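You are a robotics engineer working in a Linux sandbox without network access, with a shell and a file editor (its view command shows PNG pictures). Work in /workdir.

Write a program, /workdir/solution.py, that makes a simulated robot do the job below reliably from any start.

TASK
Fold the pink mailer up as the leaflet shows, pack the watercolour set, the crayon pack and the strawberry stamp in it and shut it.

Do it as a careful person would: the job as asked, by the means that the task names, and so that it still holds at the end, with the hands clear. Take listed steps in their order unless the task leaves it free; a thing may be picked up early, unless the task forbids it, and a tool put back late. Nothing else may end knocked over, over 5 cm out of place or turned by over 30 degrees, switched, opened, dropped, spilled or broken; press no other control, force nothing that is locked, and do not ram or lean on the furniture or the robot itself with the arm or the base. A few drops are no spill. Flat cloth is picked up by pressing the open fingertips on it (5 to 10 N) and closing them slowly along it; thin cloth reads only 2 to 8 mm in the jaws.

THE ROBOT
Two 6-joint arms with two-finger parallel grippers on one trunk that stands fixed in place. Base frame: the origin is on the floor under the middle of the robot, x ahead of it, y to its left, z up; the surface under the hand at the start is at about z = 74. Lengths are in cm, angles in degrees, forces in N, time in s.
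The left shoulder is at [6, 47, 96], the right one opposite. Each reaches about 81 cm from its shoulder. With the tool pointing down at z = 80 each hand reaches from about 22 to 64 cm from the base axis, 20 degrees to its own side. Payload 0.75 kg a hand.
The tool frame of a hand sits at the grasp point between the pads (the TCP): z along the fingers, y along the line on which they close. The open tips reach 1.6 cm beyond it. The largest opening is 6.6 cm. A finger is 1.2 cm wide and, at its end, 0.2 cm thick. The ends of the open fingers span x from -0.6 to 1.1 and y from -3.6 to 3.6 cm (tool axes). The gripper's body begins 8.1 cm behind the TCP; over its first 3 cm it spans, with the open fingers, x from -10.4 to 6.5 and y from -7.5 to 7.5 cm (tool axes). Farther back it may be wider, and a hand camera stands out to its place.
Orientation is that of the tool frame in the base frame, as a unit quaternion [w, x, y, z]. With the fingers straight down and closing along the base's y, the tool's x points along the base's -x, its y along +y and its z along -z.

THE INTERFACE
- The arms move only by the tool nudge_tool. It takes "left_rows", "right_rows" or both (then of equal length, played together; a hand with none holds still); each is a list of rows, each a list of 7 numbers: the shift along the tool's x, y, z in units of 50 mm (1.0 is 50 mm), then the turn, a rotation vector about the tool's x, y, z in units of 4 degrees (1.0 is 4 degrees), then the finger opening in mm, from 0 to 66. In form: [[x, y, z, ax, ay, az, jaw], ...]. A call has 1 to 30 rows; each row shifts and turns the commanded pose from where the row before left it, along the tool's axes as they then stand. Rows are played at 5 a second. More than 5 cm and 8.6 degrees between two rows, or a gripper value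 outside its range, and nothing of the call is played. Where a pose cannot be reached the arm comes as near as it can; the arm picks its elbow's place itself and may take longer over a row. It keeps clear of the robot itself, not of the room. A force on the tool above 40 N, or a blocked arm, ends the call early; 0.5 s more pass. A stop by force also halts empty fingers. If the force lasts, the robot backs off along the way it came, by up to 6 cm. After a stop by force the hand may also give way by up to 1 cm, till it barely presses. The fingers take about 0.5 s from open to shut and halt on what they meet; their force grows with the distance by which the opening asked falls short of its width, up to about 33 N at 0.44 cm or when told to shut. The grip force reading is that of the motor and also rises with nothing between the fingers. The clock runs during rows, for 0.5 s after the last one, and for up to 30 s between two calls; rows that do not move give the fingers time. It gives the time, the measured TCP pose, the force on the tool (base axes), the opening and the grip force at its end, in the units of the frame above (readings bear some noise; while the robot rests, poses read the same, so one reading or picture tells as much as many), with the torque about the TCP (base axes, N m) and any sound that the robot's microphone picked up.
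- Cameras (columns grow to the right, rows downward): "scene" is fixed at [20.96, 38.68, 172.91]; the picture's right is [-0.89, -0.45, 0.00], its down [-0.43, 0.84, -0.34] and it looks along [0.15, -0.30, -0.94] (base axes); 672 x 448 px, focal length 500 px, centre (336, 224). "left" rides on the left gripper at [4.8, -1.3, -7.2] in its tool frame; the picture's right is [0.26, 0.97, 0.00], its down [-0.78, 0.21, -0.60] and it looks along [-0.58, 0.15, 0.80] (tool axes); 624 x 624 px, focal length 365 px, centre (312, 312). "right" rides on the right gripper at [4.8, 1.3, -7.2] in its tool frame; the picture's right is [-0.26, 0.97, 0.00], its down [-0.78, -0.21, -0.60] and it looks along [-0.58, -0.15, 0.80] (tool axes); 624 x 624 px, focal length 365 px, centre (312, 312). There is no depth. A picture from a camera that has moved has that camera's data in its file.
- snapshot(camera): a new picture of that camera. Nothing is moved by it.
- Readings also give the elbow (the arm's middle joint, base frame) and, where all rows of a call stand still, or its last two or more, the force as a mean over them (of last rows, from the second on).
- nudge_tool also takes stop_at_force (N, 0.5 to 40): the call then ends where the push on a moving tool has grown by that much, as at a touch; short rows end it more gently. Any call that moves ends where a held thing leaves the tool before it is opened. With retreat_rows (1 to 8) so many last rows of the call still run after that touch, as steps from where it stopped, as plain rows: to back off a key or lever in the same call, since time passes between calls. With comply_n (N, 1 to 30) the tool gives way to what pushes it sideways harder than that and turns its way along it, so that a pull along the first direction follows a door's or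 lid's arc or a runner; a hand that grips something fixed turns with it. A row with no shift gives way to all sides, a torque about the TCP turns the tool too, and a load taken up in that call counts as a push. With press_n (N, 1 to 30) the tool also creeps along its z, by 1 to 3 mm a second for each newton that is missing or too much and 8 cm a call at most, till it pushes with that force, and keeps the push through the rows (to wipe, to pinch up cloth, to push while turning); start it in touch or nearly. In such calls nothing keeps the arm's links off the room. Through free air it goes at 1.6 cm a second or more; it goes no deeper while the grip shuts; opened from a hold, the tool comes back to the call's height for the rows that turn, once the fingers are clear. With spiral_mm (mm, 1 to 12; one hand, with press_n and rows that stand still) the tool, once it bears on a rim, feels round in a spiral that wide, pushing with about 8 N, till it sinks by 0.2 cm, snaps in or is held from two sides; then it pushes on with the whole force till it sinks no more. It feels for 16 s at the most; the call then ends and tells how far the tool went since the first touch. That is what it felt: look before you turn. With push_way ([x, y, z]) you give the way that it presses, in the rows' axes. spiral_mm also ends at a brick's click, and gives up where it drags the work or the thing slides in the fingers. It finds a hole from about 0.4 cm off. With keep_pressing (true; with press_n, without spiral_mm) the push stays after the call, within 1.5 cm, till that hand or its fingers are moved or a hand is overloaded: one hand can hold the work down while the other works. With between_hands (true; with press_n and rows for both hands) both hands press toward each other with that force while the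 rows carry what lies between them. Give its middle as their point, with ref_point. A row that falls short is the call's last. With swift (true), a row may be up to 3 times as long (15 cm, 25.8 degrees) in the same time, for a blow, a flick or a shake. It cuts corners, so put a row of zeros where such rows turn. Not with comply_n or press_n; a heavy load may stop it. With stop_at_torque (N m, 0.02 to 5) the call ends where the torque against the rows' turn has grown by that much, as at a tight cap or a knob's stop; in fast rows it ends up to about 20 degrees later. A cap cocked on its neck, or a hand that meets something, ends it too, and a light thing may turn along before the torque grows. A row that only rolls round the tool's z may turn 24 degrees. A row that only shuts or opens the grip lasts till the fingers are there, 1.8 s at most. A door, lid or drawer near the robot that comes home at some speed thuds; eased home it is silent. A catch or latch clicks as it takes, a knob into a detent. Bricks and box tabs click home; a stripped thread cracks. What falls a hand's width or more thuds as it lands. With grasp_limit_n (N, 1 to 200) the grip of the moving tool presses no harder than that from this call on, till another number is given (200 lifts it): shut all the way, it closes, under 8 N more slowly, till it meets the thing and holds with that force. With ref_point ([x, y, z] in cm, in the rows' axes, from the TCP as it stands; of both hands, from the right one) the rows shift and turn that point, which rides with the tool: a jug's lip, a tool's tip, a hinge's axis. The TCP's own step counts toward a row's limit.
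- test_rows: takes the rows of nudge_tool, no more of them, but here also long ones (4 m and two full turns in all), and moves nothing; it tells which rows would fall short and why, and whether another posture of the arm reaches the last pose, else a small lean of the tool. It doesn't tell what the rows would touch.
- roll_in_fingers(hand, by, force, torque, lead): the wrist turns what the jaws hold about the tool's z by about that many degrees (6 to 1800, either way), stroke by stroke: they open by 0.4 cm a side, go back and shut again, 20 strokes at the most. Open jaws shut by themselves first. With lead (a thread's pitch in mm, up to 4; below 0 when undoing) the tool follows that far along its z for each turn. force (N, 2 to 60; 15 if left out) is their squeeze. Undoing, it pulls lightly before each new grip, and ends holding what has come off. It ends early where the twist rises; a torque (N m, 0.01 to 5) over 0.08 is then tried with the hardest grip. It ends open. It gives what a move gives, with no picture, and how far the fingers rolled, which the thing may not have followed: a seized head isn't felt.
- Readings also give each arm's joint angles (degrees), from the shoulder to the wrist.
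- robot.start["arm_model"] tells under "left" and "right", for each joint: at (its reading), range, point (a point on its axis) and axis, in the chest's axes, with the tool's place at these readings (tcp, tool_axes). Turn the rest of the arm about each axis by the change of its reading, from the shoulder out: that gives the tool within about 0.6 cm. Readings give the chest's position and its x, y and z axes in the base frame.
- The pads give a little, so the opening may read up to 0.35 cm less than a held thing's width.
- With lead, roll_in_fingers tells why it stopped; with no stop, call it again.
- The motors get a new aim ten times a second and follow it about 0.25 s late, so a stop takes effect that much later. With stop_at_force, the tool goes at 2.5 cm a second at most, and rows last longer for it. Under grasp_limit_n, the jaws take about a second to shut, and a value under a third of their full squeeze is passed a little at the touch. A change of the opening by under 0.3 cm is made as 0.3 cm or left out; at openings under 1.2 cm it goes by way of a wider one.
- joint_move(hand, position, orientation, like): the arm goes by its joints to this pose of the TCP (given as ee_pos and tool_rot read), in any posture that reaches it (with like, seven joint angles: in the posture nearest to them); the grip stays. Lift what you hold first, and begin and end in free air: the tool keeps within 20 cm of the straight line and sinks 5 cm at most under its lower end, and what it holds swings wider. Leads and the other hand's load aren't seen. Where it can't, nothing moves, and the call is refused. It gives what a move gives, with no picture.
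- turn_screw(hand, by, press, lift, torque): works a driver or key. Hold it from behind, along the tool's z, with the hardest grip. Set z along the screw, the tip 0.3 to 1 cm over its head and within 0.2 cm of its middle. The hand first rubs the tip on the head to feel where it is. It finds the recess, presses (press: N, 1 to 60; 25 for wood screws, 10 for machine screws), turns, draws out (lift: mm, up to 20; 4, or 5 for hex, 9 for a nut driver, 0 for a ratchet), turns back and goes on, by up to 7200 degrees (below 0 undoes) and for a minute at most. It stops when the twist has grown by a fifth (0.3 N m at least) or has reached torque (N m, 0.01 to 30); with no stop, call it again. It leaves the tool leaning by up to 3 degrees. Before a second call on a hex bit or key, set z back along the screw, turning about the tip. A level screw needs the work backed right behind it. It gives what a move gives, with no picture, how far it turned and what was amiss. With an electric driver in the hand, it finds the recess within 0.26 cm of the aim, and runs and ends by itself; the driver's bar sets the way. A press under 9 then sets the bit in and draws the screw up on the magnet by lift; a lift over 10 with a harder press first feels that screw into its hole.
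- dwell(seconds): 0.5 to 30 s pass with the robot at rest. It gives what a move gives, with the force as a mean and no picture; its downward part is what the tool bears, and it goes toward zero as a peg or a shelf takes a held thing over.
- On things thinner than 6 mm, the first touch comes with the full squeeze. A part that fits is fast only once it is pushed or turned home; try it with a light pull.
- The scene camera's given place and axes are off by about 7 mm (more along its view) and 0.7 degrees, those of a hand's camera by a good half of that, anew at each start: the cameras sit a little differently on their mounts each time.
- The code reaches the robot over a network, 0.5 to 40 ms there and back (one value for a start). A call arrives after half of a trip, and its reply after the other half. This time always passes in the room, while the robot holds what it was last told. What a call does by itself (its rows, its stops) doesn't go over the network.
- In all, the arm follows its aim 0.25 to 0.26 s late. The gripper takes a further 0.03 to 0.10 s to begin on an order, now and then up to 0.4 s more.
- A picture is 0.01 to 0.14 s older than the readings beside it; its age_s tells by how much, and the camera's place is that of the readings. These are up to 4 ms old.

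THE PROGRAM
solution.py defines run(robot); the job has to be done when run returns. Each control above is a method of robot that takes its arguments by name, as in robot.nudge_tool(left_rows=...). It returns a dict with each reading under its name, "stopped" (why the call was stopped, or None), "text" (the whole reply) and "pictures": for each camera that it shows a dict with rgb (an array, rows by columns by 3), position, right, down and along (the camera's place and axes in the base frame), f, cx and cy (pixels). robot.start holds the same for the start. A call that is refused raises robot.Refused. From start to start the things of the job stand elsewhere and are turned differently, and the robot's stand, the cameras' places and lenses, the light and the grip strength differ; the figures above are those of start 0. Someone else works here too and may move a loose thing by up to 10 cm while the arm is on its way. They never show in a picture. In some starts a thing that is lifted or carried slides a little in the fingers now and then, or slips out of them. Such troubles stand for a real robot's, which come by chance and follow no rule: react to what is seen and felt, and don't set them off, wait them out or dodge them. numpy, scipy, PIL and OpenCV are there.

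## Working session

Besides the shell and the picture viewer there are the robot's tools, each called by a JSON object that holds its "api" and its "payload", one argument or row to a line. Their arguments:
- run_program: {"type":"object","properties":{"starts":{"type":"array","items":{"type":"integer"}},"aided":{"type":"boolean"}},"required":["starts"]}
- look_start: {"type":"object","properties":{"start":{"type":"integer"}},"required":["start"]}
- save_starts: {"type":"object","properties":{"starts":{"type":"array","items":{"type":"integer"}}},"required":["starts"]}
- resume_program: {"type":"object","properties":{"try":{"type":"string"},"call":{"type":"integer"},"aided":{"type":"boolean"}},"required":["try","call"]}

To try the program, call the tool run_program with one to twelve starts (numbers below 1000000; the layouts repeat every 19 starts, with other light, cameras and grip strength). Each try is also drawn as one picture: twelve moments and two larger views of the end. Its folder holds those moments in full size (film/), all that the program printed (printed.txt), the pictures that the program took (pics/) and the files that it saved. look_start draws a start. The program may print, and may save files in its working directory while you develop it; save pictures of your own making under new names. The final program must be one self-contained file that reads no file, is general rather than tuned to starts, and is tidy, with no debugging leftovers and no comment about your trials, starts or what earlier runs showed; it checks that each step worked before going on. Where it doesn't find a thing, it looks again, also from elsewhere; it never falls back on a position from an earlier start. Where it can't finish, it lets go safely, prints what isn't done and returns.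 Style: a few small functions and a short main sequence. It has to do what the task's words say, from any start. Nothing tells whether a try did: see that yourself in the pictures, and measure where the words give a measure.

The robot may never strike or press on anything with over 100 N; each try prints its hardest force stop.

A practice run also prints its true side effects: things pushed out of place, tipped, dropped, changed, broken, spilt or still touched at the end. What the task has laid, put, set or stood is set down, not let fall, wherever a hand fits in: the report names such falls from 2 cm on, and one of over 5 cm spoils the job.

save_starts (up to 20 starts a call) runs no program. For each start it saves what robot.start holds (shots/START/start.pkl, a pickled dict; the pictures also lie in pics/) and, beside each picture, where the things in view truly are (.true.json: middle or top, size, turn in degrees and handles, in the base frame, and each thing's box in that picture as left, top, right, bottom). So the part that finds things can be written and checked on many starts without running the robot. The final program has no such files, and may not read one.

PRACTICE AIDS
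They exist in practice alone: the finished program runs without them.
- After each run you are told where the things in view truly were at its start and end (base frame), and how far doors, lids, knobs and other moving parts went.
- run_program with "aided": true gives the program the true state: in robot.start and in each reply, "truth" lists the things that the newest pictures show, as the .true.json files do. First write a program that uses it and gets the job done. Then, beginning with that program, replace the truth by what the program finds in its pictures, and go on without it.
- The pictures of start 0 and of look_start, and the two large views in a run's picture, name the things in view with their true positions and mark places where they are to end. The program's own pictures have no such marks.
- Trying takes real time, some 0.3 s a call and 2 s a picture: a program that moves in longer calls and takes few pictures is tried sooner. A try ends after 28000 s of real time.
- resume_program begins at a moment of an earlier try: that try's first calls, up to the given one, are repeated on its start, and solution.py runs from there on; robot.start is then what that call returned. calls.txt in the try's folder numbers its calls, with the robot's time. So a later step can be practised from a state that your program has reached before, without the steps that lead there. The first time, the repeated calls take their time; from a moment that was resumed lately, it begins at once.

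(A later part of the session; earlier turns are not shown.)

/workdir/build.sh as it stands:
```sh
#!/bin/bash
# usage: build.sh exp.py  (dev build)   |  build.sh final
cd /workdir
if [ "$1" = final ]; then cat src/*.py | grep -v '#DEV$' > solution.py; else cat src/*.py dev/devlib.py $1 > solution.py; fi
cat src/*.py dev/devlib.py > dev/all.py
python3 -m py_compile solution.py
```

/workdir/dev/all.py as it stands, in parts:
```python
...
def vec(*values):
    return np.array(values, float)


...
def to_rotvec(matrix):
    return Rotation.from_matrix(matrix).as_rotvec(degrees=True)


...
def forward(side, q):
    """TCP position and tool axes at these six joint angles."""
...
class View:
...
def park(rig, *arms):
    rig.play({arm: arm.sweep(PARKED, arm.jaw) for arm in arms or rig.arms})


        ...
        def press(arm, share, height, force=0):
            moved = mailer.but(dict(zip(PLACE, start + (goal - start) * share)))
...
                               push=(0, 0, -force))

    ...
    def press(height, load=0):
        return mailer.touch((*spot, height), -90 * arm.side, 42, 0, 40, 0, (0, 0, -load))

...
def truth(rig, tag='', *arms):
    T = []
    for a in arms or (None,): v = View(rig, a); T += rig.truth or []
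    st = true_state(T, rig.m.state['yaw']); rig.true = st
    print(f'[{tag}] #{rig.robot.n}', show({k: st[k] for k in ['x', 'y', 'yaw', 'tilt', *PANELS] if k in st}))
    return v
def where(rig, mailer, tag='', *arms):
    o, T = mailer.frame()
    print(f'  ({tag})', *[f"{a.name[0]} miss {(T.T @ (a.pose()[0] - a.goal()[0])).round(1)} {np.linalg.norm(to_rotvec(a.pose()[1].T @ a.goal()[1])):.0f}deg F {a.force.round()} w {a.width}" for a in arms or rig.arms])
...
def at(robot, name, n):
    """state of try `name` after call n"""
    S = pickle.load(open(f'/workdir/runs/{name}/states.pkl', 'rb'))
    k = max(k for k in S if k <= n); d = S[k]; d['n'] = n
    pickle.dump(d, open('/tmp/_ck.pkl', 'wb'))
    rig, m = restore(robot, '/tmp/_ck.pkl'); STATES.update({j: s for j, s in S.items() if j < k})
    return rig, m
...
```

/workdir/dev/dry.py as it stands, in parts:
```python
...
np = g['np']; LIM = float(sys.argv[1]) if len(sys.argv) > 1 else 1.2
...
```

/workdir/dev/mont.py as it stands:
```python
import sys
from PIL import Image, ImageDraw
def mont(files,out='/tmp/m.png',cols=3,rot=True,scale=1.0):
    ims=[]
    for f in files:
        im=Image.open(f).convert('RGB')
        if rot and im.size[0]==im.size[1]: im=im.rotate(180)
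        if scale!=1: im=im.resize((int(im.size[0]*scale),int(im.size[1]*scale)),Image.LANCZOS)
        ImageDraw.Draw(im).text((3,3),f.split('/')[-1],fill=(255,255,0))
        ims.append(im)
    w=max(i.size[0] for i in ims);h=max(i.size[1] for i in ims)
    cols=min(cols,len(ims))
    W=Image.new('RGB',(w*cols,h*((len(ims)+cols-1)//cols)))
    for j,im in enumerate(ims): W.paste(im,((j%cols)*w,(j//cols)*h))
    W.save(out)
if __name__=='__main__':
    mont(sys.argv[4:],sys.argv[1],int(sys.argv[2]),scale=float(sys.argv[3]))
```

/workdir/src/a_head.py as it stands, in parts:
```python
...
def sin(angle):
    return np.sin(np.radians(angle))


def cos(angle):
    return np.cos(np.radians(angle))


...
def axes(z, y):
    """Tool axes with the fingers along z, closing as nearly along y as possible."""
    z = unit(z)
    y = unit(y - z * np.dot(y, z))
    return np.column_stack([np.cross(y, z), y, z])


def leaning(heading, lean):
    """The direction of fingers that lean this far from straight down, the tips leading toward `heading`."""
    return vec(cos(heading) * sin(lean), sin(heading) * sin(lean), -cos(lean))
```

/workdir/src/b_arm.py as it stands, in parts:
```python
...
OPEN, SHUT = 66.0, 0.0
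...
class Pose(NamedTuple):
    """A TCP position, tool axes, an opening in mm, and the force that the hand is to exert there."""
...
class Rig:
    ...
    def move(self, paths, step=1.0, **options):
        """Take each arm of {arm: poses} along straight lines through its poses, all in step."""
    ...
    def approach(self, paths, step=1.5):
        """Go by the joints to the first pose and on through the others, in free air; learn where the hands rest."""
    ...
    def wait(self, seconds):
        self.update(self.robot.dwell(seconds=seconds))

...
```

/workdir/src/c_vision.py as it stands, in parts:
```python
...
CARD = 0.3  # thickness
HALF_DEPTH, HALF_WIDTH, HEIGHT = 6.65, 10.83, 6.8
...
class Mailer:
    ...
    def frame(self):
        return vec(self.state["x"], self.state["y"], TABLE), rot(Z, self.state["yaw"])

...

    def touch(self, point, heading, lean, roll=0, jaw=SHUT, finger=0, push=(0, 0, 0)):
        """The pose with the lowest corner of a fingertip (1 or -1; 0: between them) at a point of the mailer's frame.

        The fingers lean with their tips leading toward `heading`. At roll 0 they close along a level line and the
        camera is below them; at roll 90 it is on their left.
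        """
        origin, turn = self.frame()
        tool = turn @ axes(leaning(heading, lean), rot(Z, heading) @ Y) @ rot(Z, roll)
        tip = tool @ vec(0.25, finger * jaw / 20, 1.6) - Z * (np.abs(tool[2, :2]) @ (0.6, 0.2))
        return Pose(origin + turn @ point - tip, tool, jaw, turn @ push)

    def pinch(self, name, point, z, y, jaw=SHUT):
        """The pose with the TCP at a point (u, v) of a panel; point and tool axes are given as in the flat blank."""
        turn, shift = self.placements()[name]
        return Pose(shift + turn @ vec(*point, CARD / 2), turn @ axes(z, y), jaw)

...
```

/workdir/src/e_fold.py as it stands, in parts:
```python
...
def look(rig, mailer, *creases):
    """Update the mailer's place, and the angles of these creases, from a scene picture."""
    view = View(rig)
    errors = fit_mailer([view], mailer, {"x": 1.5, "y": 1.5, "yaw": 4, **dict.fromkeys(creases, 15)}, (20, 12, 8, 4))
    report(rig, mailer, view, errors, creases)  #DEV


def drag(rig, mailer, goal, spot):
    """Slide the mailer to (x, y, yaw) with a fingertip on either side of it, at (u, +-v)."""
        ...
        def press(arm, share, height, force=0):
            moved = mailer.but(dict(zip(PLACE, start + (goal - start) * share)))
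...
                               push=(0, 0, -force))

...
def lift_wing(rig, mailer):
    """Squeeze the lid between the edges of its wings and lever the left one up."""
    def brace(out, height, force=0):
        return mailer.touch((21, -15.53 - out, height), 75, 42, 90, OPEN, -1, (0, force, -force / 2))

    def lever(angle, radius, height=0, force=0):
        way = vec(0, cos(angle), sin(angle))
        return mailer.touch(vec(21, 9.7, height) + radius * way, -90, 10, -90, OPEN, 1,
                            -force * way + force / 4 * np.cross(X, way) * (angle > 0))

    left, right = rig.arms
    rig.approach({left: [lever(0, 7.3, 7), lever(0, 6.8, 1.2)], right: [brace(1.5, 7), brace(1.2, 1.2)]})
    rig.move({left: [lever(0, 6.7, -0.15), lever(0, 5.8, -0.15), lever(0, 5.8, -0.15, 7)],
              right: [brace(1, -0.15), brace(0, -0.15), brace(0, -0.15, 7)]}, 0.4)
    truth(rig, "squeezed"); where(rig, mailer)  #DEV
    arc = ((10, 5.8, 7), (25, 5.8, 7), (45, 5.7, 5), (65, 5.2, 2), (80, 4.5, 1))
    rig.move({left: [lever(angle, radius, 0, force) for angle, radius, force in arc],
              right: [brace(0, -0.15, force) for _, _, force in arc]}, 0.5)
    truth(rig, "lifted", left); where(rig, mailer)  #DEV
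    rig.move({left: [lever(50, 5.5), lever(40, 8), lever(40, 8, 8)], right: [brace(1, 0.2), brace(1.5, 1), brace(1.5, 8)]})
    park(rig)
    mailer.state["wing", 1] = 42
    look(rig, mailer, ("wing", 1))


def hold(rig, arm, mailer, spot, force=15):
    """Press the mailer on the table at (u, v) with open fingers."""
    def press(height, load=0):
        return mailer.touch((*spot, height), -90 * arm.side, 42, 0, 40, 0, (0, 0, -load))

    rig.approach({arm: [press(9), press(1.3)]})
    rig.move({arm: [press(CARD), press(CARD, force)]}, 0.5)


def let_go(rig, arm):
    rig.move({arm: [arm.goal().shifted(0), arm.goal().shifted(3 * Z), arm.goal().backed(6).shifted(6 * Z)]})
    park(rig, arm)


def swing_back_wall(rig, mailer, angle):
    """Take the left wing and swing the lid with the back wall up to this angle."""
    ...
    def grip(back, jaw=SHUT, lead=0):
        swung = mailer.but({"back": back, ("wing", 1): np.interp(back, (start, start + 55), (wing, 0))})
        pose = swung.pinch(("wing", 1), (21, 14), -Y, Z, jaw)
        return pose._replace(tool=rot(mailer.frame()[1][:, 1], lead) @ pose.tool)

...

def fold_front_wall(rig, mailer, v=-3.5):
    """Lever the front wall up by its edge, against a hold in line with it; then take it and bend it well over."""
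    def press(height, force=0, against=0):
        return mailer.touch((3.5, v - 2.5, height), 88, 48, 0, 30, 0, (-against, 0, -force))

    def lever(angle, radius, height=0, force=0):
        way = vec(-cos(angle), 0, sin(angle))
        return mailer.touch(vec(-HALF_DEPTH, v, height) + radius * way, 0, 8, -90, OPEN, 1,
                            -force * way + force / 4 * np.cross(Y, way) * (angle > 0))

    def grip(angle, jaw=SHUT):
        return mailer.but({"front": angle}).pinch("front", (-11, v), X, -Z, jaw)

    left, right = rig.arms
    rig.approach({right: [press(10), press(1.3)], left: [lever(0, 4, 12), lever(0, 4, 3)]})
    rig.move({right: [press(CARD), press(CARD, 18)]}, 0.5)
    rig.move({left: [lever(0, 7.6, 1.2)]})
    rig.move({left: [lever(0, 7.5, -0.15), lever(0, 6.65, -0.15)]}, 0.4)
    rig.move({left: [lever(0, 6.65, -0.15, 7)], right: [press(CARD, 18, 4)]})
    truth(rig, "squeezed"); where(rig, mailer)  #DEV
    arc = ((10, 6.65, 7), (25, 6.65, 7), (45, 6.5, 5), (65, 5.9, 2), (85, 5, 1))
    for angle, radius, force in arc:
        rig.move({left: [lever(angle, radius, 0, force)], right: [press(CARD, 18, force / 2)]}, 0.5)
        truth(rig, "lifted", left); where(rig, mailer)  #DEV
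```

{"api": "resume_program", "payload": {
  "try": "035_start5",
  "call": 72,
  "aided": true
}}

```text
start 5: the program ran to its end; ended at 294 s after 52 calls; force stops 1, the hardest at 40 N; side effects: none; picture: runs/036_start5/film.png
truly, at the start (base frame, cm): pink mailer middle [31.0, 2.2, 74.1], turned -102.0 degrees; watercolour set middle [52.5, -29.1, 75.7], turned -86.0 degrees; pink mailer inside top [31.4, 2.2, 74.3], turned -102.0 degrees; crayon pack middle [43.7, -30.0, 75.7], turned -81.0 degrees; strawberry stamp middle [61.2, -28.2, 75.8], turned -79.0 degrees; pink mailer back wall middle [40.9, 0.1, 74.1], turned to -0.0 degrees (shut 90.0, open 0.0); pink mailer left outer wall middle [34.1, 16.2, 74.1], turned to 0.0 degrees (shut 90.0, open 0.0); pink mailer left back ear middle [43.6, 13.3, 74.1], turned to 0.0 degrees (shut 90.0, open 0.0); pink mailer front wall middle [21.2, 4.4, 74.1], turned to 0.0 degrees (shut 90.0, open 0.0); pink mailer left wall top middle [34.8, 19.8, 74.1], turned to 0.0 degrees (shut 90.0, open 0.0); pink mailer lid middle [50.5, -2.0, 74.1], turned to 0.0 degrees (shut 90.0, open 0.0); pink mailer right outer wall middle [28.0, -11.7, 74.1], turned to 0.0 degrees (shut 90.0, open 0.0); pink mailer right back ear middle [37.9, -13.1, 74.1], turned to 0.0 degrees (shut 90.0, open 0.0); pink mailer left front ear middle [24.2, 17.5, 74.1], turned to -0.0 degrees (shut 90.0, open 0.0); pink mailer left lid wing middle [53.2, 10.0, 74.1], turned to 0.0 degrees (shut 90.0, open 0.0); pink mailer left inner wall middle [35.6, 23.4, 74.1], turned to 0.0 degrees (shut 90.0, open 0.0)
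truly, at the end (base frame, cm): pink mailer middle [28.5, 14.7, 74.1], turned -92.0 degrees; watercolour set middle [52.5, -29.1, 75.7], turned -86.0 degrees; pink mailer inside top [28.9, 14.6, 74.3], turned -92.0 degrees; crayon pack middle [43.7, -30.0, 75.7], turned -81.0 degrees; strawberry stamp middle [61.2, -28.2, 75.8], turned -79.0 degrees; pink mailer left lid wing middle [46.0, 26.2, 82.5], turned to 19.8 degrees (shut 90.0, open 0.0); prize board middle [52.5, -29.1, 74.4], turned -84.0 degrees; pink mailer tuck flap middle [53.7, 13.9, 87.5], turned to 0.1 degrees (shut 90.0, open 0.0); pink mailer left back ear middle [38.3, 27.9, 75.9], turned to 0.1 degrees (shut 90.0, open 0.0); pink mailer lid middle [46.1, 14.1, 81.8], turned to 3.9 degrees (shut 90.0, open 0.0); pink mailer left inner wall middle [29.2, 36.3, 74.2], turned to -0.0 degrees (shut 90.0, open 0.0); pink mailer left wall top middle [29.1, 32.6, 74.2], turned to -0.0 degrees (shut 90.0, open 0.0); pink mailer left outer wall middle [29.0, 28.9, 74.2], turned to 0.0 degrees (shut 90.0, open 0.0); pink mailer back wall middle [38.0, 14.4, 76.0], turned to 33.1 degrees (shut 90.0, open 0.0); pink mailer left front ear middle [19.0, 28.4, 74.2], turned to 0.0 degrees (shut 90.0, open 0.0)
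truly, parts that move: pink mailer back wall turns from 90 (shut) to 0 (open) degrees: -0 at the start, -0 to 49 on the way, 33.1 at the end; pink mailer left outer wall turns from 90 (shut) to 0 (open) degrees: 0 at the start, 0 to 0 on the way, 0 at the end; pink mailer left back ear turns from 90 (shut) to 0 (open) degrees: 0 at the start, 0 to 0.1 on the way, 0.1 at the end; pink mailer front wall turns from 90 (shut) to 0 (open) degrees: 0 at the start, 0 to 0 on the way, 0 at the end; pink mailer left wall top turns from 90 (shut) to 0 (open) degrees: 0 at the start, 0 to 0 on the way, -0 at the end; pink mailer lid turns from 90 (shut) to 0 (open) degrees: 0 at the start, 0 to 15.5 on the way, 3.9 at the end; pink mailer right outer wall turns from 90 (shut) to 0 (open) degrees: 0 at the start, 0 to 0.7 on the way, 0.1 at the end; pink mailer right back ear turns from 90 (shut) to 0 (open) degrees: 0 at the start, -0.1 to 0 on the way, 0 at the end
SHORT left stopped in row 6 (right hand): the force on the tool passed its limit at 40 N (the readings are from after the stop); the commanded pose is now the measured one []
SHORT right stopped in row 6 (right hand): the force on the tool passed its limit at 40 N (the readings are from after the stop); the commanded pose is now the measured one []
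```

```bash
cd /workdir; cat > /tmp/an.py <<'E'
exec(open('/workdir/dev/all.py').read())
D=pickle.load(open('/workdir/runs/036_start5/press.pkl','rb'))
def jac(side,q,back):
    f=lambda q:(lambda p,T:(p-back*T[:,2],T))(*forward(side,q))
    p,T=f(q); J=np.zeros((6,6))
    for i in range(6):
        p2,T2=f(q+np.eye(6)[i]*0.01); J[:3,i]=(p2-p)/100/np.radians(0.01); J[3:,i]=to_rotvec(T2@T.T)/0.01
    return J
for side,told,read,F,M,aim,f in D:
    print(f,'dq',(read-told).round(1),'miss',(read-aim).round(1),(forward(side,read)[0]-forward(side,aim)[0]).round(1),np.round(F))
sig=vec(0.5,2.5,1.6,0.3,0.5,0.3)
def res(x,ret=False):
    K=np.r_[x[0],135,x[1:]]; out=[];Fs=[]
    for side,told,read,F,M,aim,f in D:
        Jt=jac(side,read,-1.6)[:3].T; Jw=jac(side,read,20)[:3].T
        tau=K*np.radians(read-told)
        A=np.vstack([Jt/sig[:,None],(Jt-Jw)[:3]/0.5]); b=np.r_[tau/sig,(tau[:3]-Jw[:3]@F)/0.5]
        Ft=np.linalg.lstsq(A,b,rcond=None)[0]; out+=list(A@Ft-b); Fs.append(Ft)
    return Fs if ret else np.array(out)
r=least_squares(res,vec(135,165,40,70,40)); print(r.x,np.std(r.fun))
for d,F in zip(D,res(r.x,True)): print(d[-1],-F.round(0),end=' | ')
E
python3 /tmp/an.py
```

```text
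(0, 0, -6) dq [-0.4 -0.9  0.6  0.2  1.1  0.3] miss [-0.2 -0.  -0.2 -0.7  0.3  0.3] [-0.1  0.2 -0. ] [-15.   1.  20.]
(0, 0, -14) dq [-0.5 -2.3 -0.7  1.6  1.8 -0.3] miss [-0.3 -0.  -0.1 -0.5  0.2 -0.3] [-0.1  0.3 -0. ] [ 6.  5. 33.]
(5, 0, -14) dq [ 0.2  0.2  0.7 -0.2  2.3  0.5] miss [ 0.  -0.  -0.3 -1.1  0.   0.5] [-0.   0.2 -0.1] [-17.   4.  21.]
(-5, 0, -14) dq [-0.8 -2.9 -1.2  2.7  0.4 -0.6] miss [-0.3 -0.1  0.2 -0.2  0.  -0.6] [-0.1  0.2 -0. ] [12.  3. 31.]
(0, 0, -14) dq [-0.2 -0.6  0.4  0.9  1.3 -0.2] miss [ 0.  -0.3  0.1 -0.9 -0.3 -0.2] [-0.1  0.2 -0. ] [-4.  2. 20.]
(0, 5, -14) dq [ 1.  -0.4  0.5  1.8  1.5 -0.2] miss [ 0.1 -0.3  0.1 -1.2 -0.4 -0.2] [-0.1  0.2 -0.1] [ 0. -4. 20.]
(0, -5, -14) dq [-1.4 -1.1  0.2  0.2  0.3 -0.4] miss [-0.1 -0.4  0.3 -0.7 -0.5 -0.4] [-0.1  0.2  0. ] [ 9. 11. 19.]
(0, 0, -14) dq [-0.  -0.8  0.5  1.2  0.9 -0.3] miss [ 0.  -0.4  0.3 -0.9 -0.5 -0.3] [-0.1  0.2 -0. ] [-6. -1. 18.]
(0, 0, -6) dq [-0.   0.9  1.  -0.3 -0.1 -0.4] miss [ 0.  -0.4  0.2 -0.9 -0.4 -0.4] [-0.1  0.2  0. ] [-10.  -1.   3.]
(0, 0, -6) dq [ 0.4 -1.2  0.1 -0.3  0.4  0.6] miss [ 0.2 -0.1  0.4 -0.3  0.4  0.5] [-0.4  0.  -0.1] [-2.  0. 23.]
(0, 0, -14) dq [ 0.2 -2.5 -0.4  0.3 -0.  -0.1] miss [ 0.  -0.1  0.5  0.4  0.4 -0.2] [-0.5  0.1 -0.1] [-5.  2. 30.]
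(5, 0, -14) dq [ 0.5 -0.3  1.2  0.6  0.9 -0.7] miss [-0.1  0.   0.2  0.4  0.3 -0.8] [-0.2  0.1 -0.1] [-16.   1.  17.]
(-5, 0, -14) dq [-0.3 -2.9 -1.4 -0.4 -1.6 -0.2] miss [-0.1  0.   0.2  0.3 -0.1 -0.3] [-0.1  0.  -0.1] [16. -2. 30.]
(0, 0, -14) dq [ 0.1 -0.8  0.4 -0.  -0.3 -0. ] miss [-0.1  0.   0.2  0.2 -0.1 -0.1] [-0.1  0.  -0.1] [ 0. -0. 15.]
(0, 5, -14) dq [ 1.1 -1.4 -0.3  1.  -1.  -0.2] miss [-0.1  0.   0.2  0.4 -0.1 -0.3] [-0.1  0.  -0.1] [  7. -10.  18.]
(0, -5, -14) dq [-0.9 -0.4  0.7 -0.5  0.1 -0. ] miss [-0.1  0.   0.2  0.5 -0.  -0.1] [-0.1  0.  -0.1] [-2.  7. 12.]
(0, 0, -14) dq [ 0.3 -1.1 -0.1  0.2 -0.6  0.1] miss [-0.1  0.   0.2  0.3 -0.  -0. ] [-0.1  0.  -0.1] [ 5. -5. 16.]
(0, 0, -6) dq [ 0.2  0.8  0.9  0.6 -0.1 -0.3] miss [-0.2  0.   0.1  0.6  0.1 -0.4] [-0.1  0.1 -0.1] [-6. -0.  2.]
(0, 0, -6) dq [-0.1 -0.9  0.4  0.3  0.8  0.5] miss [ 0.1 -0.   0.1 -1.   0.3  0.5] [-0.3 -0.1 -0.2] [-22. -14.  22.]
(0, 0, -14) dq [-0.2 -2.6 -1.5  1.7  1.3  0.4] miss [ 0.   0.1 -0.  -1.   0.4  0.4] [-0.2 -0.2 -0.2] [ 4. -1. 32.]
(-5, 0, -14) dq [-1.  -3.4 -1.3  2.5 -0.4 -0.2] miss [ 0.  -0.3  0.7 -0.6 -0.5 -0.2] [-0.1 -0.2 -0.2] [24.  6. 21.]
(0, 0, -14) dq [ 0.3 -1.   0.3  1.5  0.3  0.5] miss [ 0.1 -0.4  0.7 -1.  -0.6  0.5] [-0.2 -0.2 -0.2] [-2.  0.  8.]
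(0, 5, -14) dq [-0.9 -0.5  0.5  0.4  0.1  0.5] miss [ 0.2 -0.5  0.6 -1.1 -0.7  0.5] [-0.1 -0.1 -0.1] [ 0. -7.  6.]
(0, -5, -14) dq [ 1.3 -2.5 -0.9  2.6  0.1  0.1] miss [ 0.2 -0.4  0.7 -1.1 -0.8  0.1] [-0.2 -0.2 -0.2] [ 9. 12. 15.]
(0, 0, -14) dq [-0.  -1.6 -0.2  1.4  0.1  0.2] miss [ 0.2 -0.5  0.7 -1.  -0.8  0.2] [-0.1 -0.1 -0.1] [-0. -0. 11.]
(0, 0, -6) dq [-0.   1.2  0.9  0.1 -0.5  0.2] miss [ 0.2 -0.5  0.6 -0.9 -0.5  0.2] [-0.2 -0.1 -0. ] [-7. -2. -5.]
(0, 0, -6) dq [ 0.3 -2.1 -0.6 -0.8  0.6  1.7] miss [-0.3 -0.2  1.3  1.9 -1.1 -1.7] [-0.2 -0.4 -0.2] [-3. -4. 20.]
(0, 0, -14) dq [ 0.2 -3.7 -1.2  0.1 -0.1  1.2] miss [-0.4 -0.2  1.4  2.4 -1.  -2.2] [-0.3 -0.5 -0.3] [ 2. -1. 29.]
(5, 0, -14) dq [ 1.  -1.8  0.3 -0.5  1.   1.6] miss [-0.3 -0.2  1.2  1.6 -1.1 -1.8] [-0.2 -0.4 -0.2] [-20. -10.  20.]
(-5, 0, -14) dq [-0.9 -4.1 -1.8  0.2 -1.1  0.3] miss [-0.5 -0.2  1.4  2.7 -1.1 -3.1] [-0.2 -0.5 -0.3] [11. -1. 32.]
(0, 0, -14) dq [ 0.2 -2.2 -0.1  0.1  0.1  0.6] miss [-0.4 -0.2  1.4  2.4 -1.2 -2.8] [-0.2 -0.5 -0.3] [-13.  -9.  21.]
(0, 5, -14) dq [-0.8 -1.5  0.2 -0.5  0.3  0.7] miss [-0.3 -0.3  1.3  2.4 -1.2 -2.7] [-0.2 -0.3 -0.1] [-10. -15.  16.]
(0, -5, -14) dq [ 0.9 -4.  -1.6  1.3 -0.6 -0.1] miss [-0.5 -0.2  1.5  2.9 -1.3 -3.5] [-0.2 -0.5 -0.3] [ 1.  6. 29.]
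(0, 0, -14) dq [-0.1 -2.7 -0.1  0.1 -0.2  0.6] miss [-0.4 -0.3  1.5  2.5 -1.3 -2.8] [-0.2 -0.5 -0.2] [-7. -7. 22.]
(0, 0, -6) dq [-0.  -0.1  0.3 -0.3  0.3  0.9] miss [-0.3 -0.3  1.1  2.4 -1.4 -2.5] [-0.  -0.2 -0. ] [-6. -5.  3.]
[119.57 226.07   1.1  160.67   0.  ] 2.9347852898068
(0, 0, -6) [ 14.  -4. -21.] | (0, 0, -14) [ 22.  -7. -37.] | (5, 0, -14) [ 24.  -3. -31.] | (-5, 0, -14) [ 12.  -7. -26.] | (0, 0, -14) [ 19.  -4. -26.] | (0, 5, -14) [ 21.   1. -24.] | (0, -5, -14) [ 16.  -9. -26.] | (0, 0, -14) [ 14.  -3. -20.] | (0, 0, -6) [ 6. -1. -4.] | (0, 0, -6) [ 20.  -3. -25.] | (0, 0, -14) [ 15.  -3. -29.] | (5, 0, -14) [ 20.  -3. -16.] | (-5, 0, -14) [  8.  -2. -28.] | (0, 0, -14) [ 13.  -2. -14.] | (0, 5, -14) [ 11.   3. -18.] | (0, -5, -14) [ 12.  -7. -11.] | (0, 0, -14) [ 11.  -1. -16.] | (0, 0, -6) [ 7. -1.  1.] | (0, 0, -6) [ 16.  14. -15.] | (0, 0, -14) [ 19.  17. -24.] | (-5, 0, -14) [  5.  10. -11.] | (0, 0, -14) [ 6.  4. -5.] | (0, 5, -14) [ 6.  9. -8.] | (0, -5, -14) [ 6. -0. -4.] | (0, 0, -14) [ 5.  4. -5.] | (0, 0, -6) [-1. -1.  6.] | (0, 0, -6) [ 13.   9. -22.] | (0, 0, -14) [ 12.  10. -29.] | (5, 0, -14) [ 15.   7. -18.] | (-5, 0, -14) [  6.  11. -28.] | (0, 0, -14) [  8.   6. -15.] | (0, 5, -14) [  7.  10. -14.] | (0, -5, -14) [  8.   3. -23.] | (0, 0, -14) [  8.   8. -17.] | (0, 0, -6) [ 2.  2. -2.] | 
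```

```bash
cd /workdir; python3 - <<'E'
import json,glob
for k in (0,5,11):
    T=json.load(open(f'shots/{k}/pics/000_scene.true.json'))
    T=T if isinstance(T,list) else T.get('things',T)
    print(k,[t['name'] for t in T if not t['name'].startswith('pink')])
    for t in T:
        if 'leaf' in t['name'] or 'board' in t['name']: print(t)
E
python3 dev/mont.py /tmp/m.png 2 1 runs/035_start5/film/08* runs/035_start5/film/11*
```

```text
0 ['watercolour set', 'crayon pack', 'strawberry stamp', 'prize board']
{'name': 'prize board', 'centre': [45.3, -25.5, 74.4], 'size': [14.0, 26.0, 0.9], 'yaw': 66.0, 'tilt': 0, 'foot_top_z': [74.0, 74.9], 'box': [311, 44, 430, 152]}
5 ['watercolour set', 'crayon pack', 'strawberry stamp']
11 ['watercolour set', 'crayon pack', 'strawberry stamp', 'prize board']
{'name': 'prize board', 'centre': [42.5, -29.1, 74.5], 'size': [14.0, 26.0, 0.9], 'yaw': 114.0, 'tilt': 0, 'foot_top_z': [74.0, 75.0], 'box': [335, 119, 468, 238]}
```

View /tmp/m.png

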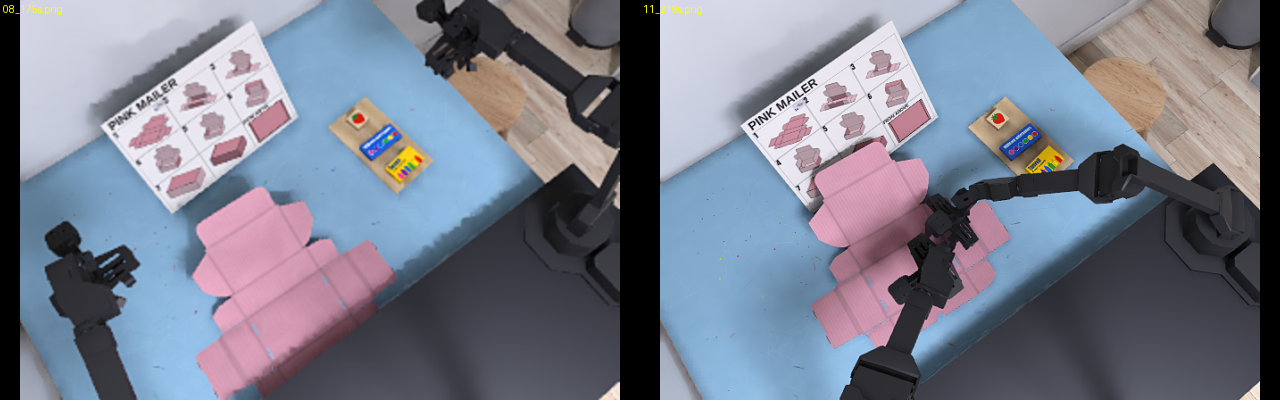

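```bash
cd /workdir; python3 - <<'E'
s=open('src/c_vision.py').read()
a=s.index('    def touch('); b=s.index('    def pinch(')
s=s[:a]+'''    def touch(self, point, z, y, jaw=SHUT, finger=0, push=(0, 0, 0)):
        """The pose with a fingertip (1 or -1 along y; 0: their middle) resting on a point; all in the mailer's frame."""
        origin, turn = self.frame()
        tool = turn @ axes(z, y)
        tip = tool @ vec(0.25, finger * jaw / 20, 1.6) - Z * (np.abs(tool[2, :2]) @ (0.6, 0.2))
        return Pose(origin + turn @ point - tip, tool, jaw, turn @ push)

'''+s[b:]
open('src/c_vision.py','w').write(s)
s=open('src/e_fold.py').read()
s=s.replace('''            return moved.touch((spot[0], spot[1] * arm.side, height), -72 * arm.side - moved.state["yaw"], 22,
                               push=(0, 0, -force))''','''            heading = -72 * arm.side - moved.state["yaw"]
            return moved.touch((spot[0], spot[1] * arm.side, height), leaning(heading, 22), level(heading + 90),
                               push=(0, 0, -force))''')
s=s.replace("mailer.touch((21, -15.53 - out, height), 75, 42, 90, OPEN, -1, (0, force, -force / 2))","mailer.touch((21, -15.53 - out, height), leaning(75, 42), level(75), OPEN, -1, (0, force, -force / 2))")
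s=s.replace("radius * way, -90, 10, -90, OPEN, 1,","radius * way, leaning(-90, 10), Y, OPEN, 1,")
s=s.replace("lever(0, 5.8, -0.15, 7)","lever(0, 5.8, -0.15, 8)").replace("brace(0, -0.15, 7)","brace(0, -0.15, 8)").replace("((10, 5.8, 7), (25, 5.8, 7), (45, 5.7, 5)","((10, 5.8, 8), (25, 5.8, 8), (45, 5.7, 5)")
s=s.replace("right: [brace(0, -0.15, force) for _, _, force in arc]","right: [brace(0, -0.15, force * cos(angle)) for angle, _, force in arc]")
s=s.replace("mailer.touch((*spot, height), -90 * arm.side, 42, 0, 40, 0, (0, 0, -load))","mailer.touch((*spot, height), leaning(-90 * arm.side, 42), X * arm.side, 40, 0, (0, 0, -load))").replace("spot, force=15","spot, force=12")
a=s.index('def fold_front_wall(')
s=s[:a]+'''def fold_front_wall(rig, mailer, v=-3.5):
    """Lever the front wall up by its edge, against a hold in line with it, and push it well over."""
    def press(height, force=0, against=0):
        return mailer.touch((3.5, v - 2.5, height), leaning(88, 45), -X, 20, 0, (-against, 0, -force))

    def lever(angle, radius, height=0, force=0):
        way, aside = vec(-cos(angle), 0, sin(angle)), np.interp(angle, (45, 110), (0, 0.45))
        return mailer.touch(vec(-HALF_DEPTH, v, height) + radius * way, vec(0.14, -aside, -1), -X, OPEN, 1,
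                            -force * way + 2 * np.cross(Y, way) * (angle > 0 < force))

    left, right = rig.arms
    rig.approach({right: [press(10), press(1.3)], left: [lever(0, 4, 12), lever(0, 4, 3)]})
    rig.move({right: [press(CARD), press(CARD, 12)]}, 0.5)
    rig.move({left: [lever(0, 7.6, 1.2)]})
    rig.move({left: [lever(0, 7.5, -0.15), lever(0, 6.65, -0.15)]}, 0.4)
    rig.move({left: [lever(0, 6.65, -0.15, 7)], right: [press(CARD, 12, 4)]})
    truth(rig, "squeezed"); where(rig, mailer)  #DEV
    arc = ((10, 6.65, 7), (25, 6.65, 7), (45, 6.5, 5), (65, 5.9, 2), (85, 5.4, 1), (105, 5.4, 1), (125, 5.4, 1), (148, 5.4, 1))
    for angle, radius, force in arc:
        rig.move({left: [lever(angle, radius, 0, force)], right: [press(CARD, 12, force / 2)]}, 0.5)
        truth(rig, f"{angle}", left); where(rig, mailer)  #DEV
    rig.wait(6)
    rig.move({left: [lever(angle, 5.6) for angle in (125, 105, 85, 70)] + [lever(70, 5.6, 7)]})
    park(rig, left)
    let_go(rig, right)
    mailer.state["front"] = 82
    look(rig, mailer, "front")
'''
open('src/e_fold.py','w').write(s)
s=open('src/a_head.py').read()
s+='''

def level(heading):
    return vec(cos(heading), sin(heading), 0)
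'''
open('src/a_head.py','w').write(s)
E
cat > dev/e14.py <<'E'
def run(robot):
    rig, m = at(robot, '035_start5', 45)
    lift_wing(rig, m)
    swing_back_wall(rig, m, 105)
    drag(rig, m, vec(41, 12.5, 0), (2.5, 16))
    fold_front_wall(rig, m)
    swing_back_wall(rig, m, 145)
E
cat > dev/dryf.sh <<'E'
#!/bin/bash
cd /workdir; ./build.sh $1 && python3 dev/dry.py $2 | grep -v '^drag:.*\(dummy-wing\|finger-back ear\|rail-plate 2\)'
E
chmod +x dev/dryf.sh; dev/dryf.sh dev/e14.py
```

```text
dry ok; least margin (8, 'fold_front_wall:752', 'right', 2, array([ 45.,  59.,  64.,  60.,  33., -85.]))
swing_back_wall:724/hold:705 r rail-plate 2.6
swing_back_wall:724/hold:706 r rail-plate 2.6
swing_back_wall:726 l finger-wing L 0.3
swing_back_wall:728 l finger-wing L 0.4; rail-table 0.7
swing_back_wall:735/let_go:710 r rail-plate 2.5
fold_front_wall:751 r rail-wing R 0.8
fold_front_wall:751 l cam-other hand 2.6
fold_front_wall:752 r rail-wing R 0.7; rail-back ear R 0.8
fold_front_wall:753 l rail-plate 1.3
fold_front_wall:754 l rail-plate 1.4
fold_front_wall:755 l rail-plate 2.3
fold_front_wall:755 r rail-back ear R 0.8; rail-wing R 0.7
fold_front_wall:759 l rail-plate 2.3; cam-other hand 0.3
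fold_front_wall:759 r rail-back ear R 0.8; rail-wing R 0.7; dummy-other hand 0.4
fold_front_wall:762 l cam-other hand 0.7
fold_front_wall:764/let_go:710 r rail-back ear R 0.8; rail-wing R 0.7
swing_back_wall:732 l rail-table 0.8; dummy-table 0.5
```

```bash
cd /workdir; python3 - <<'E'
s=open('src/e_fold.py').read()
s=s.replace("(3.5, v - 2.5, height)","(2, v - 2.5, height)").replace("(21, 14), -Y, Z","(22, 14), -Y, Z")
s=s.replace("(85, 5.4, 1), (105, 5.4, 1), (125, 5.4, 1), (148, 5.4, 1))","(85, 5.4, 1), (108, 5.4, 1))")
s=s.replace('''    rig.wait(6)
    rig.move({left: [lever(angle, 5.6) for angle in (125, 105, 85, 70)] + [lever(70, 5.6, 7)]})
    park(rig, left)
    let_go(rig, right)
''','''    let_go(rig, right)
    for angle in (120, 135, 150):
        rig.move({left: [lever(angle, 5.4, 0, 2)]}, 0.5)
        truth(rig, f"{angle}", left); where(rig, mailer, "", left)  #DEV
    rig.wait(6)
    rig.move({left: [lever(angle, 5.6) for angle in (125, 105, 85, 70)] + [lever(70, 5.6, 7)]})
    park(rig, left)
''')
open('src/e_fold.py','w').write(s)
E
dev/dryf.sh dev/e14.py
```

```text
dry ok; least margin (10, 'drag:658', 'left', 5, array([  26.,   17.,  139.,   62.,   18., -108.]))
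swing_back_wall:724/hold:705 r rail-plate 2.6
swing_back_wall:724/hold:706 r rail-plate 2.6
swing_back_wall:726 l finger-wing L 0.3
swing_back_wall:728 l finger-wing L 0.4
swing_back_wall:735/let_go:710 r rail-plate 2.5
fold_front_wall:751 r dummy-other hand 1.7
fold_front_wall:751 l rail-other hand 1.7; cam-other hand 2.3
fold_front_wall:752 r dummy-other hand 1.7; rail-back ear R 1.1
fold_front_wall:753 l rail-other hand 2.4; rail-plate 1.3
fold_front_wall:754 l rail-plate 1.4
fold_front_wall:755 l rail-plate 2.3
fold_front_wall:755 r rail-back ear R 1.1
fold_front_wall:759 l rail-plate 2.3; rail-other hand 1.8; finger-other hand 2.4; cam-other hand 1.0
fold_front_wall:759 r rail-back ear R 1.1; dummy-other hand 1.0
fold_front_wall:761/let_go:710 r rail-back ear R 1.1; dummy-other hand 0.7
swing_back_wall:732 l dummy-table 1.1
```

{"api": "resume_program", "payload": {
  "try": "035_start5",
  "call": 45,
  "aided": true
}}

```text
start 5: the program crashed; ended at 251 s after 70 calls; force stops 3, the hardest at 49 N; side effects: prize right inner is still touched; picture: runs/037_start5/film.png
truly, at the start (base frame, cm): pink mailer middle [31.0, 2.2, 74.1], turned -102.0 degrees; watercolour set middle [52.5, -29.1, 75.7], turned -86.0 degrees; pink mailer inside top [31.4, 2.2, 74.3], turned -102.0 degrees; crayon pack middle [43.7, -30.0, 75.7], turned -81.0 degrees; strawberry stamp middle [61.2, -28.2, 75.8], turned -79.0 degrees; pink mailer back wall middle [40.9, 0.1, 74.1], turned to -0.0 degrees (shut 90.0, open 0.0); pink mailer left outer wall middle [34.1, 16.2, 74.1], turned to 0.0 degrees (shut 90.0, open 0.0); pink mailer left back ear middle [43.6, 13.3, 74.1], turned to 0.0 degrees (shut 90.0, open 0.0); pink mailer front wall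 middle [21.2, 4.4, 74.1], turned to 0.0 degrees (shut 90.0, open 0.0); pink mailer left wall top middle [34.8, 19.8, 74.1], turned to 0.0 degrees (shut 90.0, open 0.0); pink mailer lid middle [50.5, -2.0, 74.1], turned to 0.0 degrees (shut 90.0, open 0.0); pink mailer right outer wall middle [28.0, -11.7, 74.1], turned to 0.0 degrees (shut 90.0, open 0.0); pink mailer right back ear middle [37.9, -13.1, 74.1], turned to 0.0 degrees (shut 90.0, open 0.0); pink mailer left front ear middle [24.2, 17.5, 74.1], turned to -0.0 degrees (shut 90.0, open 0.0); pink mailer left lid wing middle [53.2, 10.0, 74.1], turned to 0.0 degrees (shut 90.0, open 0.0); pink mailer left inner wall middle [35.6, 23.4, 74.1], turned to 0.0 degrees (shut 90.0, open 0.0)
truly, at the end (base frame, cm): pink mailer middle [41.1, 13.0, 74.2], turned -89.0 degrees; watercolour set middle [52.5, -29.1, 75.7], turned -86.0 degrees; pink mailer inside top [41.5, 13.0, 74.3], turned -89.0 degrees; crayon pack middle [43.7, -30.0, 75.7], turned -81.0 degrees; strawberry stamp middle [61.2, -28.2, 75.8], turned -79.0 degrees; pink mailer right wall top middle [41.4, -4.9, 74.1], turned to -0.5 degrees (shut 90.0, open 0.0); pink mailer right inner wall middle [41.5, -8.6, 74.1], turned to 0.6 degrees (shut 90.0, open 0.0); pink mailer right outer wall middle [41.3, -1.2, 74.1], turned to -0.0 degrees (shut 90.0, open 0.0); pink mailer right back ear middle [51.2, -0.3, 74.2], turned to 0.3 degrees (shut 90.0, open 0.0); pink mailer right front ear middle [31.6, -0.6, 75.3], turned to 0.0 degrees (shut 90.0, open 0.0); pink mailer right lid wing middle [61.3, 1.2, 74.2], turned to 0.1 degrees (shut 90.0, open 0.0); pink mailer back wall middle [51.1, 13.2, 74.2], turned to -0.0 degrees (shut 90.0, open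 0.0); pink mailer front wall middle [31.2, 12.9, 75.3], turned to 20.6 degrees (shut 90.0, open 0.0); prize board middle [52.5, -29.1, 74.4], turned -84.0 degrees; pink mailer lid middle [61.0, 13.4, 74.2], turned to 0.1 degrees (shut 90.0, open 0.0); pink mailer left inner wall middle [40.6, 34.7, 74.2], turned to -0.1 degrees (shut 90.0, open 0.0)
truly, parts that move: pink mailer back wall turns from 90 (shut) to 0 (open) degrees: -0 at the start, -0 to -0 on the way, -0 at the end; pink mailer left outer wall turns from 90 (shut) to 0 (open) degrees: 0 at the start, -0.1 to 0.2 on the way, 0 at the end; pink mailer left back ear turns from 90 (shut) to 0 (open) degrees: 0 at the start, 0 to 0.2 on the way, 0.2 at the end; pink mailer front wall turns from 90 (shut) to 0 (open) degrees: 0 at the start, 0 to 44.4 on the way, 20.6 at the end; pink mailer left wall top turns from 90 (shut) to 0 (open) degrees: 0 at the start, 0 to 0.5 on the way, 0.3 at the end; pink mailer lid turns from 90 (shut) to 0 (open) degrees: 0 at the start, 0 to 0.1 on the way, 0.1 at the end; pink mailer right outer wall turns from 90 (shut) to 0 (open) degrees: 0 at the start, -0.1 to 0.7 on the way, -0 at the end; pink mailer right back ear turns from 90 (shut) to 0 (open) degrees: 0 at the start, -0.1 to 0.3 on the way, 0.3 at the end
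1. 7.] w 0.0 r miss [ 0.   0.2 -0.1] 1deg F [11. 18.  5.] w 0.0
[look] #81 x=40.4 y=12.6 yaw=1 n=270 e=0.12 | true x=40.6 y=13.1 yaw=1
[squeezed] #88 x=40.8 y=13.1 yaw=1
  () l miss [ 0.1 -0.4  0.2] 2deg F [-17.   9.  -1.] w 6.6 r miss [-1.3  0.3 -0.3] 1deg F [ 7.  7. 24.] w 2.01
[10] #90 x=40.8 y=13.0 yaw=1 front=10
  () l miss [ 0.2 -0.4 -0. ] 2deg F [-14.   3.  -9.] w 6.6 r miss [-1.1  0.3 -0.2] 1deg F [-1.  0. 23.] w 1.98
[25] #92 x=40.8 y=13.0 yaw=1 front=24
  () l miss [ 0.1 -0.4 -0. ] 2deg F [-13.   1.  -8.] w 6.6 r miss [-1.1  0.2 -0.3] 1deg F [-0.  0. 24.] w 1.98
[45] #94 x=40.8 y=13.0 yaw=1 front=44
  () l miss [-0.  -0.3  0.2] 2deg F [-10.   2.  -5.] w 6.6 r miss [-1.1  0.3 -0.2] 1deg F [ 4.  5. 22.] w 1.98
[65] #96 x=40.9 y=13.0 yaw=1 front=21
  () l miss [0.7 0.1 0.2] 2deg F [  8. -13.  -4.] w 6.6 r miss [-1.1  0.2 -0.2] 1deg F [-6. -4. 22.] w 2.01
[85] #98 x=40.9 y=13.0 yaw=1 front=21
  () l miss [0.6 0.1 0.3] 2deg F [  9. -10.  -5.] w 6.6 r miss [-1.1  0.3 -0.2] 1deg F [-9. -7. 22.] w 2.11
[108] #100 x=40.9 y=13.0 yaw=1 front=21
  () l miss [ 0.4  0.2 -0.1] 1deg F [ 0. -0.  4.] w 6.6 r miss [-1.1  0.2 -0.2] 1deg F [-8. -6. 22.] w 2.11
[120] #104 x=41.1 y=13.0 yaw=1 front=21
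  () l miss [ 0.2  0.  -0.2] 1deg F [-9.  8.  3.] w 6.6
[135] #106 x=41.1 y=13.0 yaw=1 front=21
  () l miss [-0.1 -0.  -0.3] 1deg F [-10.   8.   3.] w 6.6
[150] #108 x=41.1 y=13.0 yaw=1 front=21
  () l miss [-0.1  0.1 -0.5] 1deg F [-9.  8.  3.] w 6.6
[look] #112 x=40.8 y=12.6 yaw=1 front=79 n=191 e=0.10 | true x=41.1 y=13.0 yaw=1 front=21
Traceback (most recent call last):
  File "solution.py", line 892, in run
    swing_back_wall(rig, m, 145)
    ~~~~~~~~~~~~~~~^^^^^^^^^^^^^
  File "solution.py", line 725, in swing_back_wall
    rig.approach({left: [grip(start, 40).backed(10), grip(start, 40).backed(4)]})
    ~~~~~~~~~~~~^^^^^^^^^^^^^^^^^^^^^^^^^^^^^^^^^^^^^^^^^^^^^^^^^^^^^^^^^^^^^^^^^
  File "solution.py", line 268, in approach
    self.play({arm: arm.sweep(arm.reach(*poses[0][:2]), poses[0].jaw) for arm, poses in paths.items()})
                              ~~~~~~~~~^^^^^^^^^^^^^^^
  File "solution.py", line 207, in reach
    raise Trouble(f"the {self.name} hand can't reach {np.round(p, 1)}")
<run_path>.Trouble: the left hand can't reach [61.3 36.1 81.5]
```

```bash
cd /workdir; head -20 runs/037_start5/printed.txt; ls runs/037_start5/pics | grep png | tr '\n' ' '; sed -n 44,56p runs/037_start5/calls.txt | cut -c1-150
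```

```text
[squeezed] #49 x=29.7 y=12.3 yaw=-2
  () l miss [ 0.5 -0.   0.3] 1deg F [-6. 14. -3.] w 6.6 r miss [ 0.2 -0.1 -0. ] 1deg F [ -4. -16.  12.] w 6.6
[lifted] #51 x=29.6 y=12.9 yaw=0
  () l miss [ 0.1  0.  -0.2] 0deg F [-14.   9.   2.] w 6.57 r miss [0.2 0.2 0.4] 0deg F [10.  7. -8.] w 6.57
[look] #54 x=29.3 y=12.5 yaw=0 Lw=13 n=241 e=0.05 | true x=29.6 y=12.9 yaw=0
SHORT left stopped in row 4 (left hand): the force on the tool passed its limit at 49 N (the readings are from after the stop); the commanded pose is now the measured one []
SHORT right stopped in row 4 (left hand): the force on the tool passed its limit at 49 N (the readings are from after the stop); the commanded pose is now the measured one []
SHORT left stopped in row 9 (left hand): the force on the tool passed its limit at 40 N (the readings are from after the stop); the commanded pose is now the measured one []
SHORT right stopped in row 9 (left hand): the force on the tool passed its limit at 40 N (the readings are from after the stop); the commanded pose is now the measured one []
[pinched] #62 x=29.6 y=12.8 yaw=0
  () l miss [0. 0. 0.] 0deg F [-4. -2.  3.] w 3.99 r miss [0. 0. 0.] 0deg F [-1. -2.  0.] w 3.96
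SHORT left stopped in row 9 (left hand): the force on the tool passed its limit at 40 N (the readings are from after the stop); the commanded pose is now the measured one []
SHORT right stopped in row 9 (left hand): the force on the tool passed its limit at 40 N (the readings are from after the stop); the commanded pose is now the measured one []
[swung] #64 x=29.6 y=12.8 yaw=0
  () l miss [0. 0. 0.] 0deg F [-3. -1.  2.] w 0.0 r miss [0. 0. 0.] 0deg F [-0. -2.  0.] w 3.96
[look] #72 x=29.5 y=12.4 yaw=-0 back=44 Lw=-18 n=222 e=0.18 | true x=29.6 y=12.8 yaw=0
  (dragged) l miss [ 0.2  0.  -0.1] 1deg F [7. 1. 7.] w 0.0 r miss [ 0.   0.2 -0.1] 1deg F [11. 18.  5.] w 0.0
[look] #81 x=40.4 y=12.6 yaw=1 n=270 e=0.12 | true x=40.6 y=13.1 yaw=1
[squeezed] #88 x=40.8 y=13.1 yaw=1
  () l miss [ 0.1 -0.4  0.2] 2deg F [-17.   9.  -1.] w 6.6 r miss [-1.3  0.3 -0.3] 1deg F [ 7.  7. 24.] w 2.01
061_scene.png 066_scene.png 068_left.png 072_scene.png 082_scene.png 084_scene.png 095_scene.png 105_scene.png 113_scene.png 115_left.png 117_left.png 119_left.png 121_left.png 123_left.png 125_left.png 130_left.png 132_left.png 134_left.png 139_scene.png 44 92.9 s nudge_tool
45 93.0 s snapshot
46 97.1 s nudge_tool
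47 98.5 s nudge_tool
48 102.3 s nudge_tool
49 102.3 s snapshot
50 106.5 s nudge_tool
51 106.5 s snapshot
52 110.1 s nudge_tool
53 114.2 s nudge_tool
54 114.3 s snapshot
55 120.6 s nudge_tool
56 122.3 s nudge_tool
```

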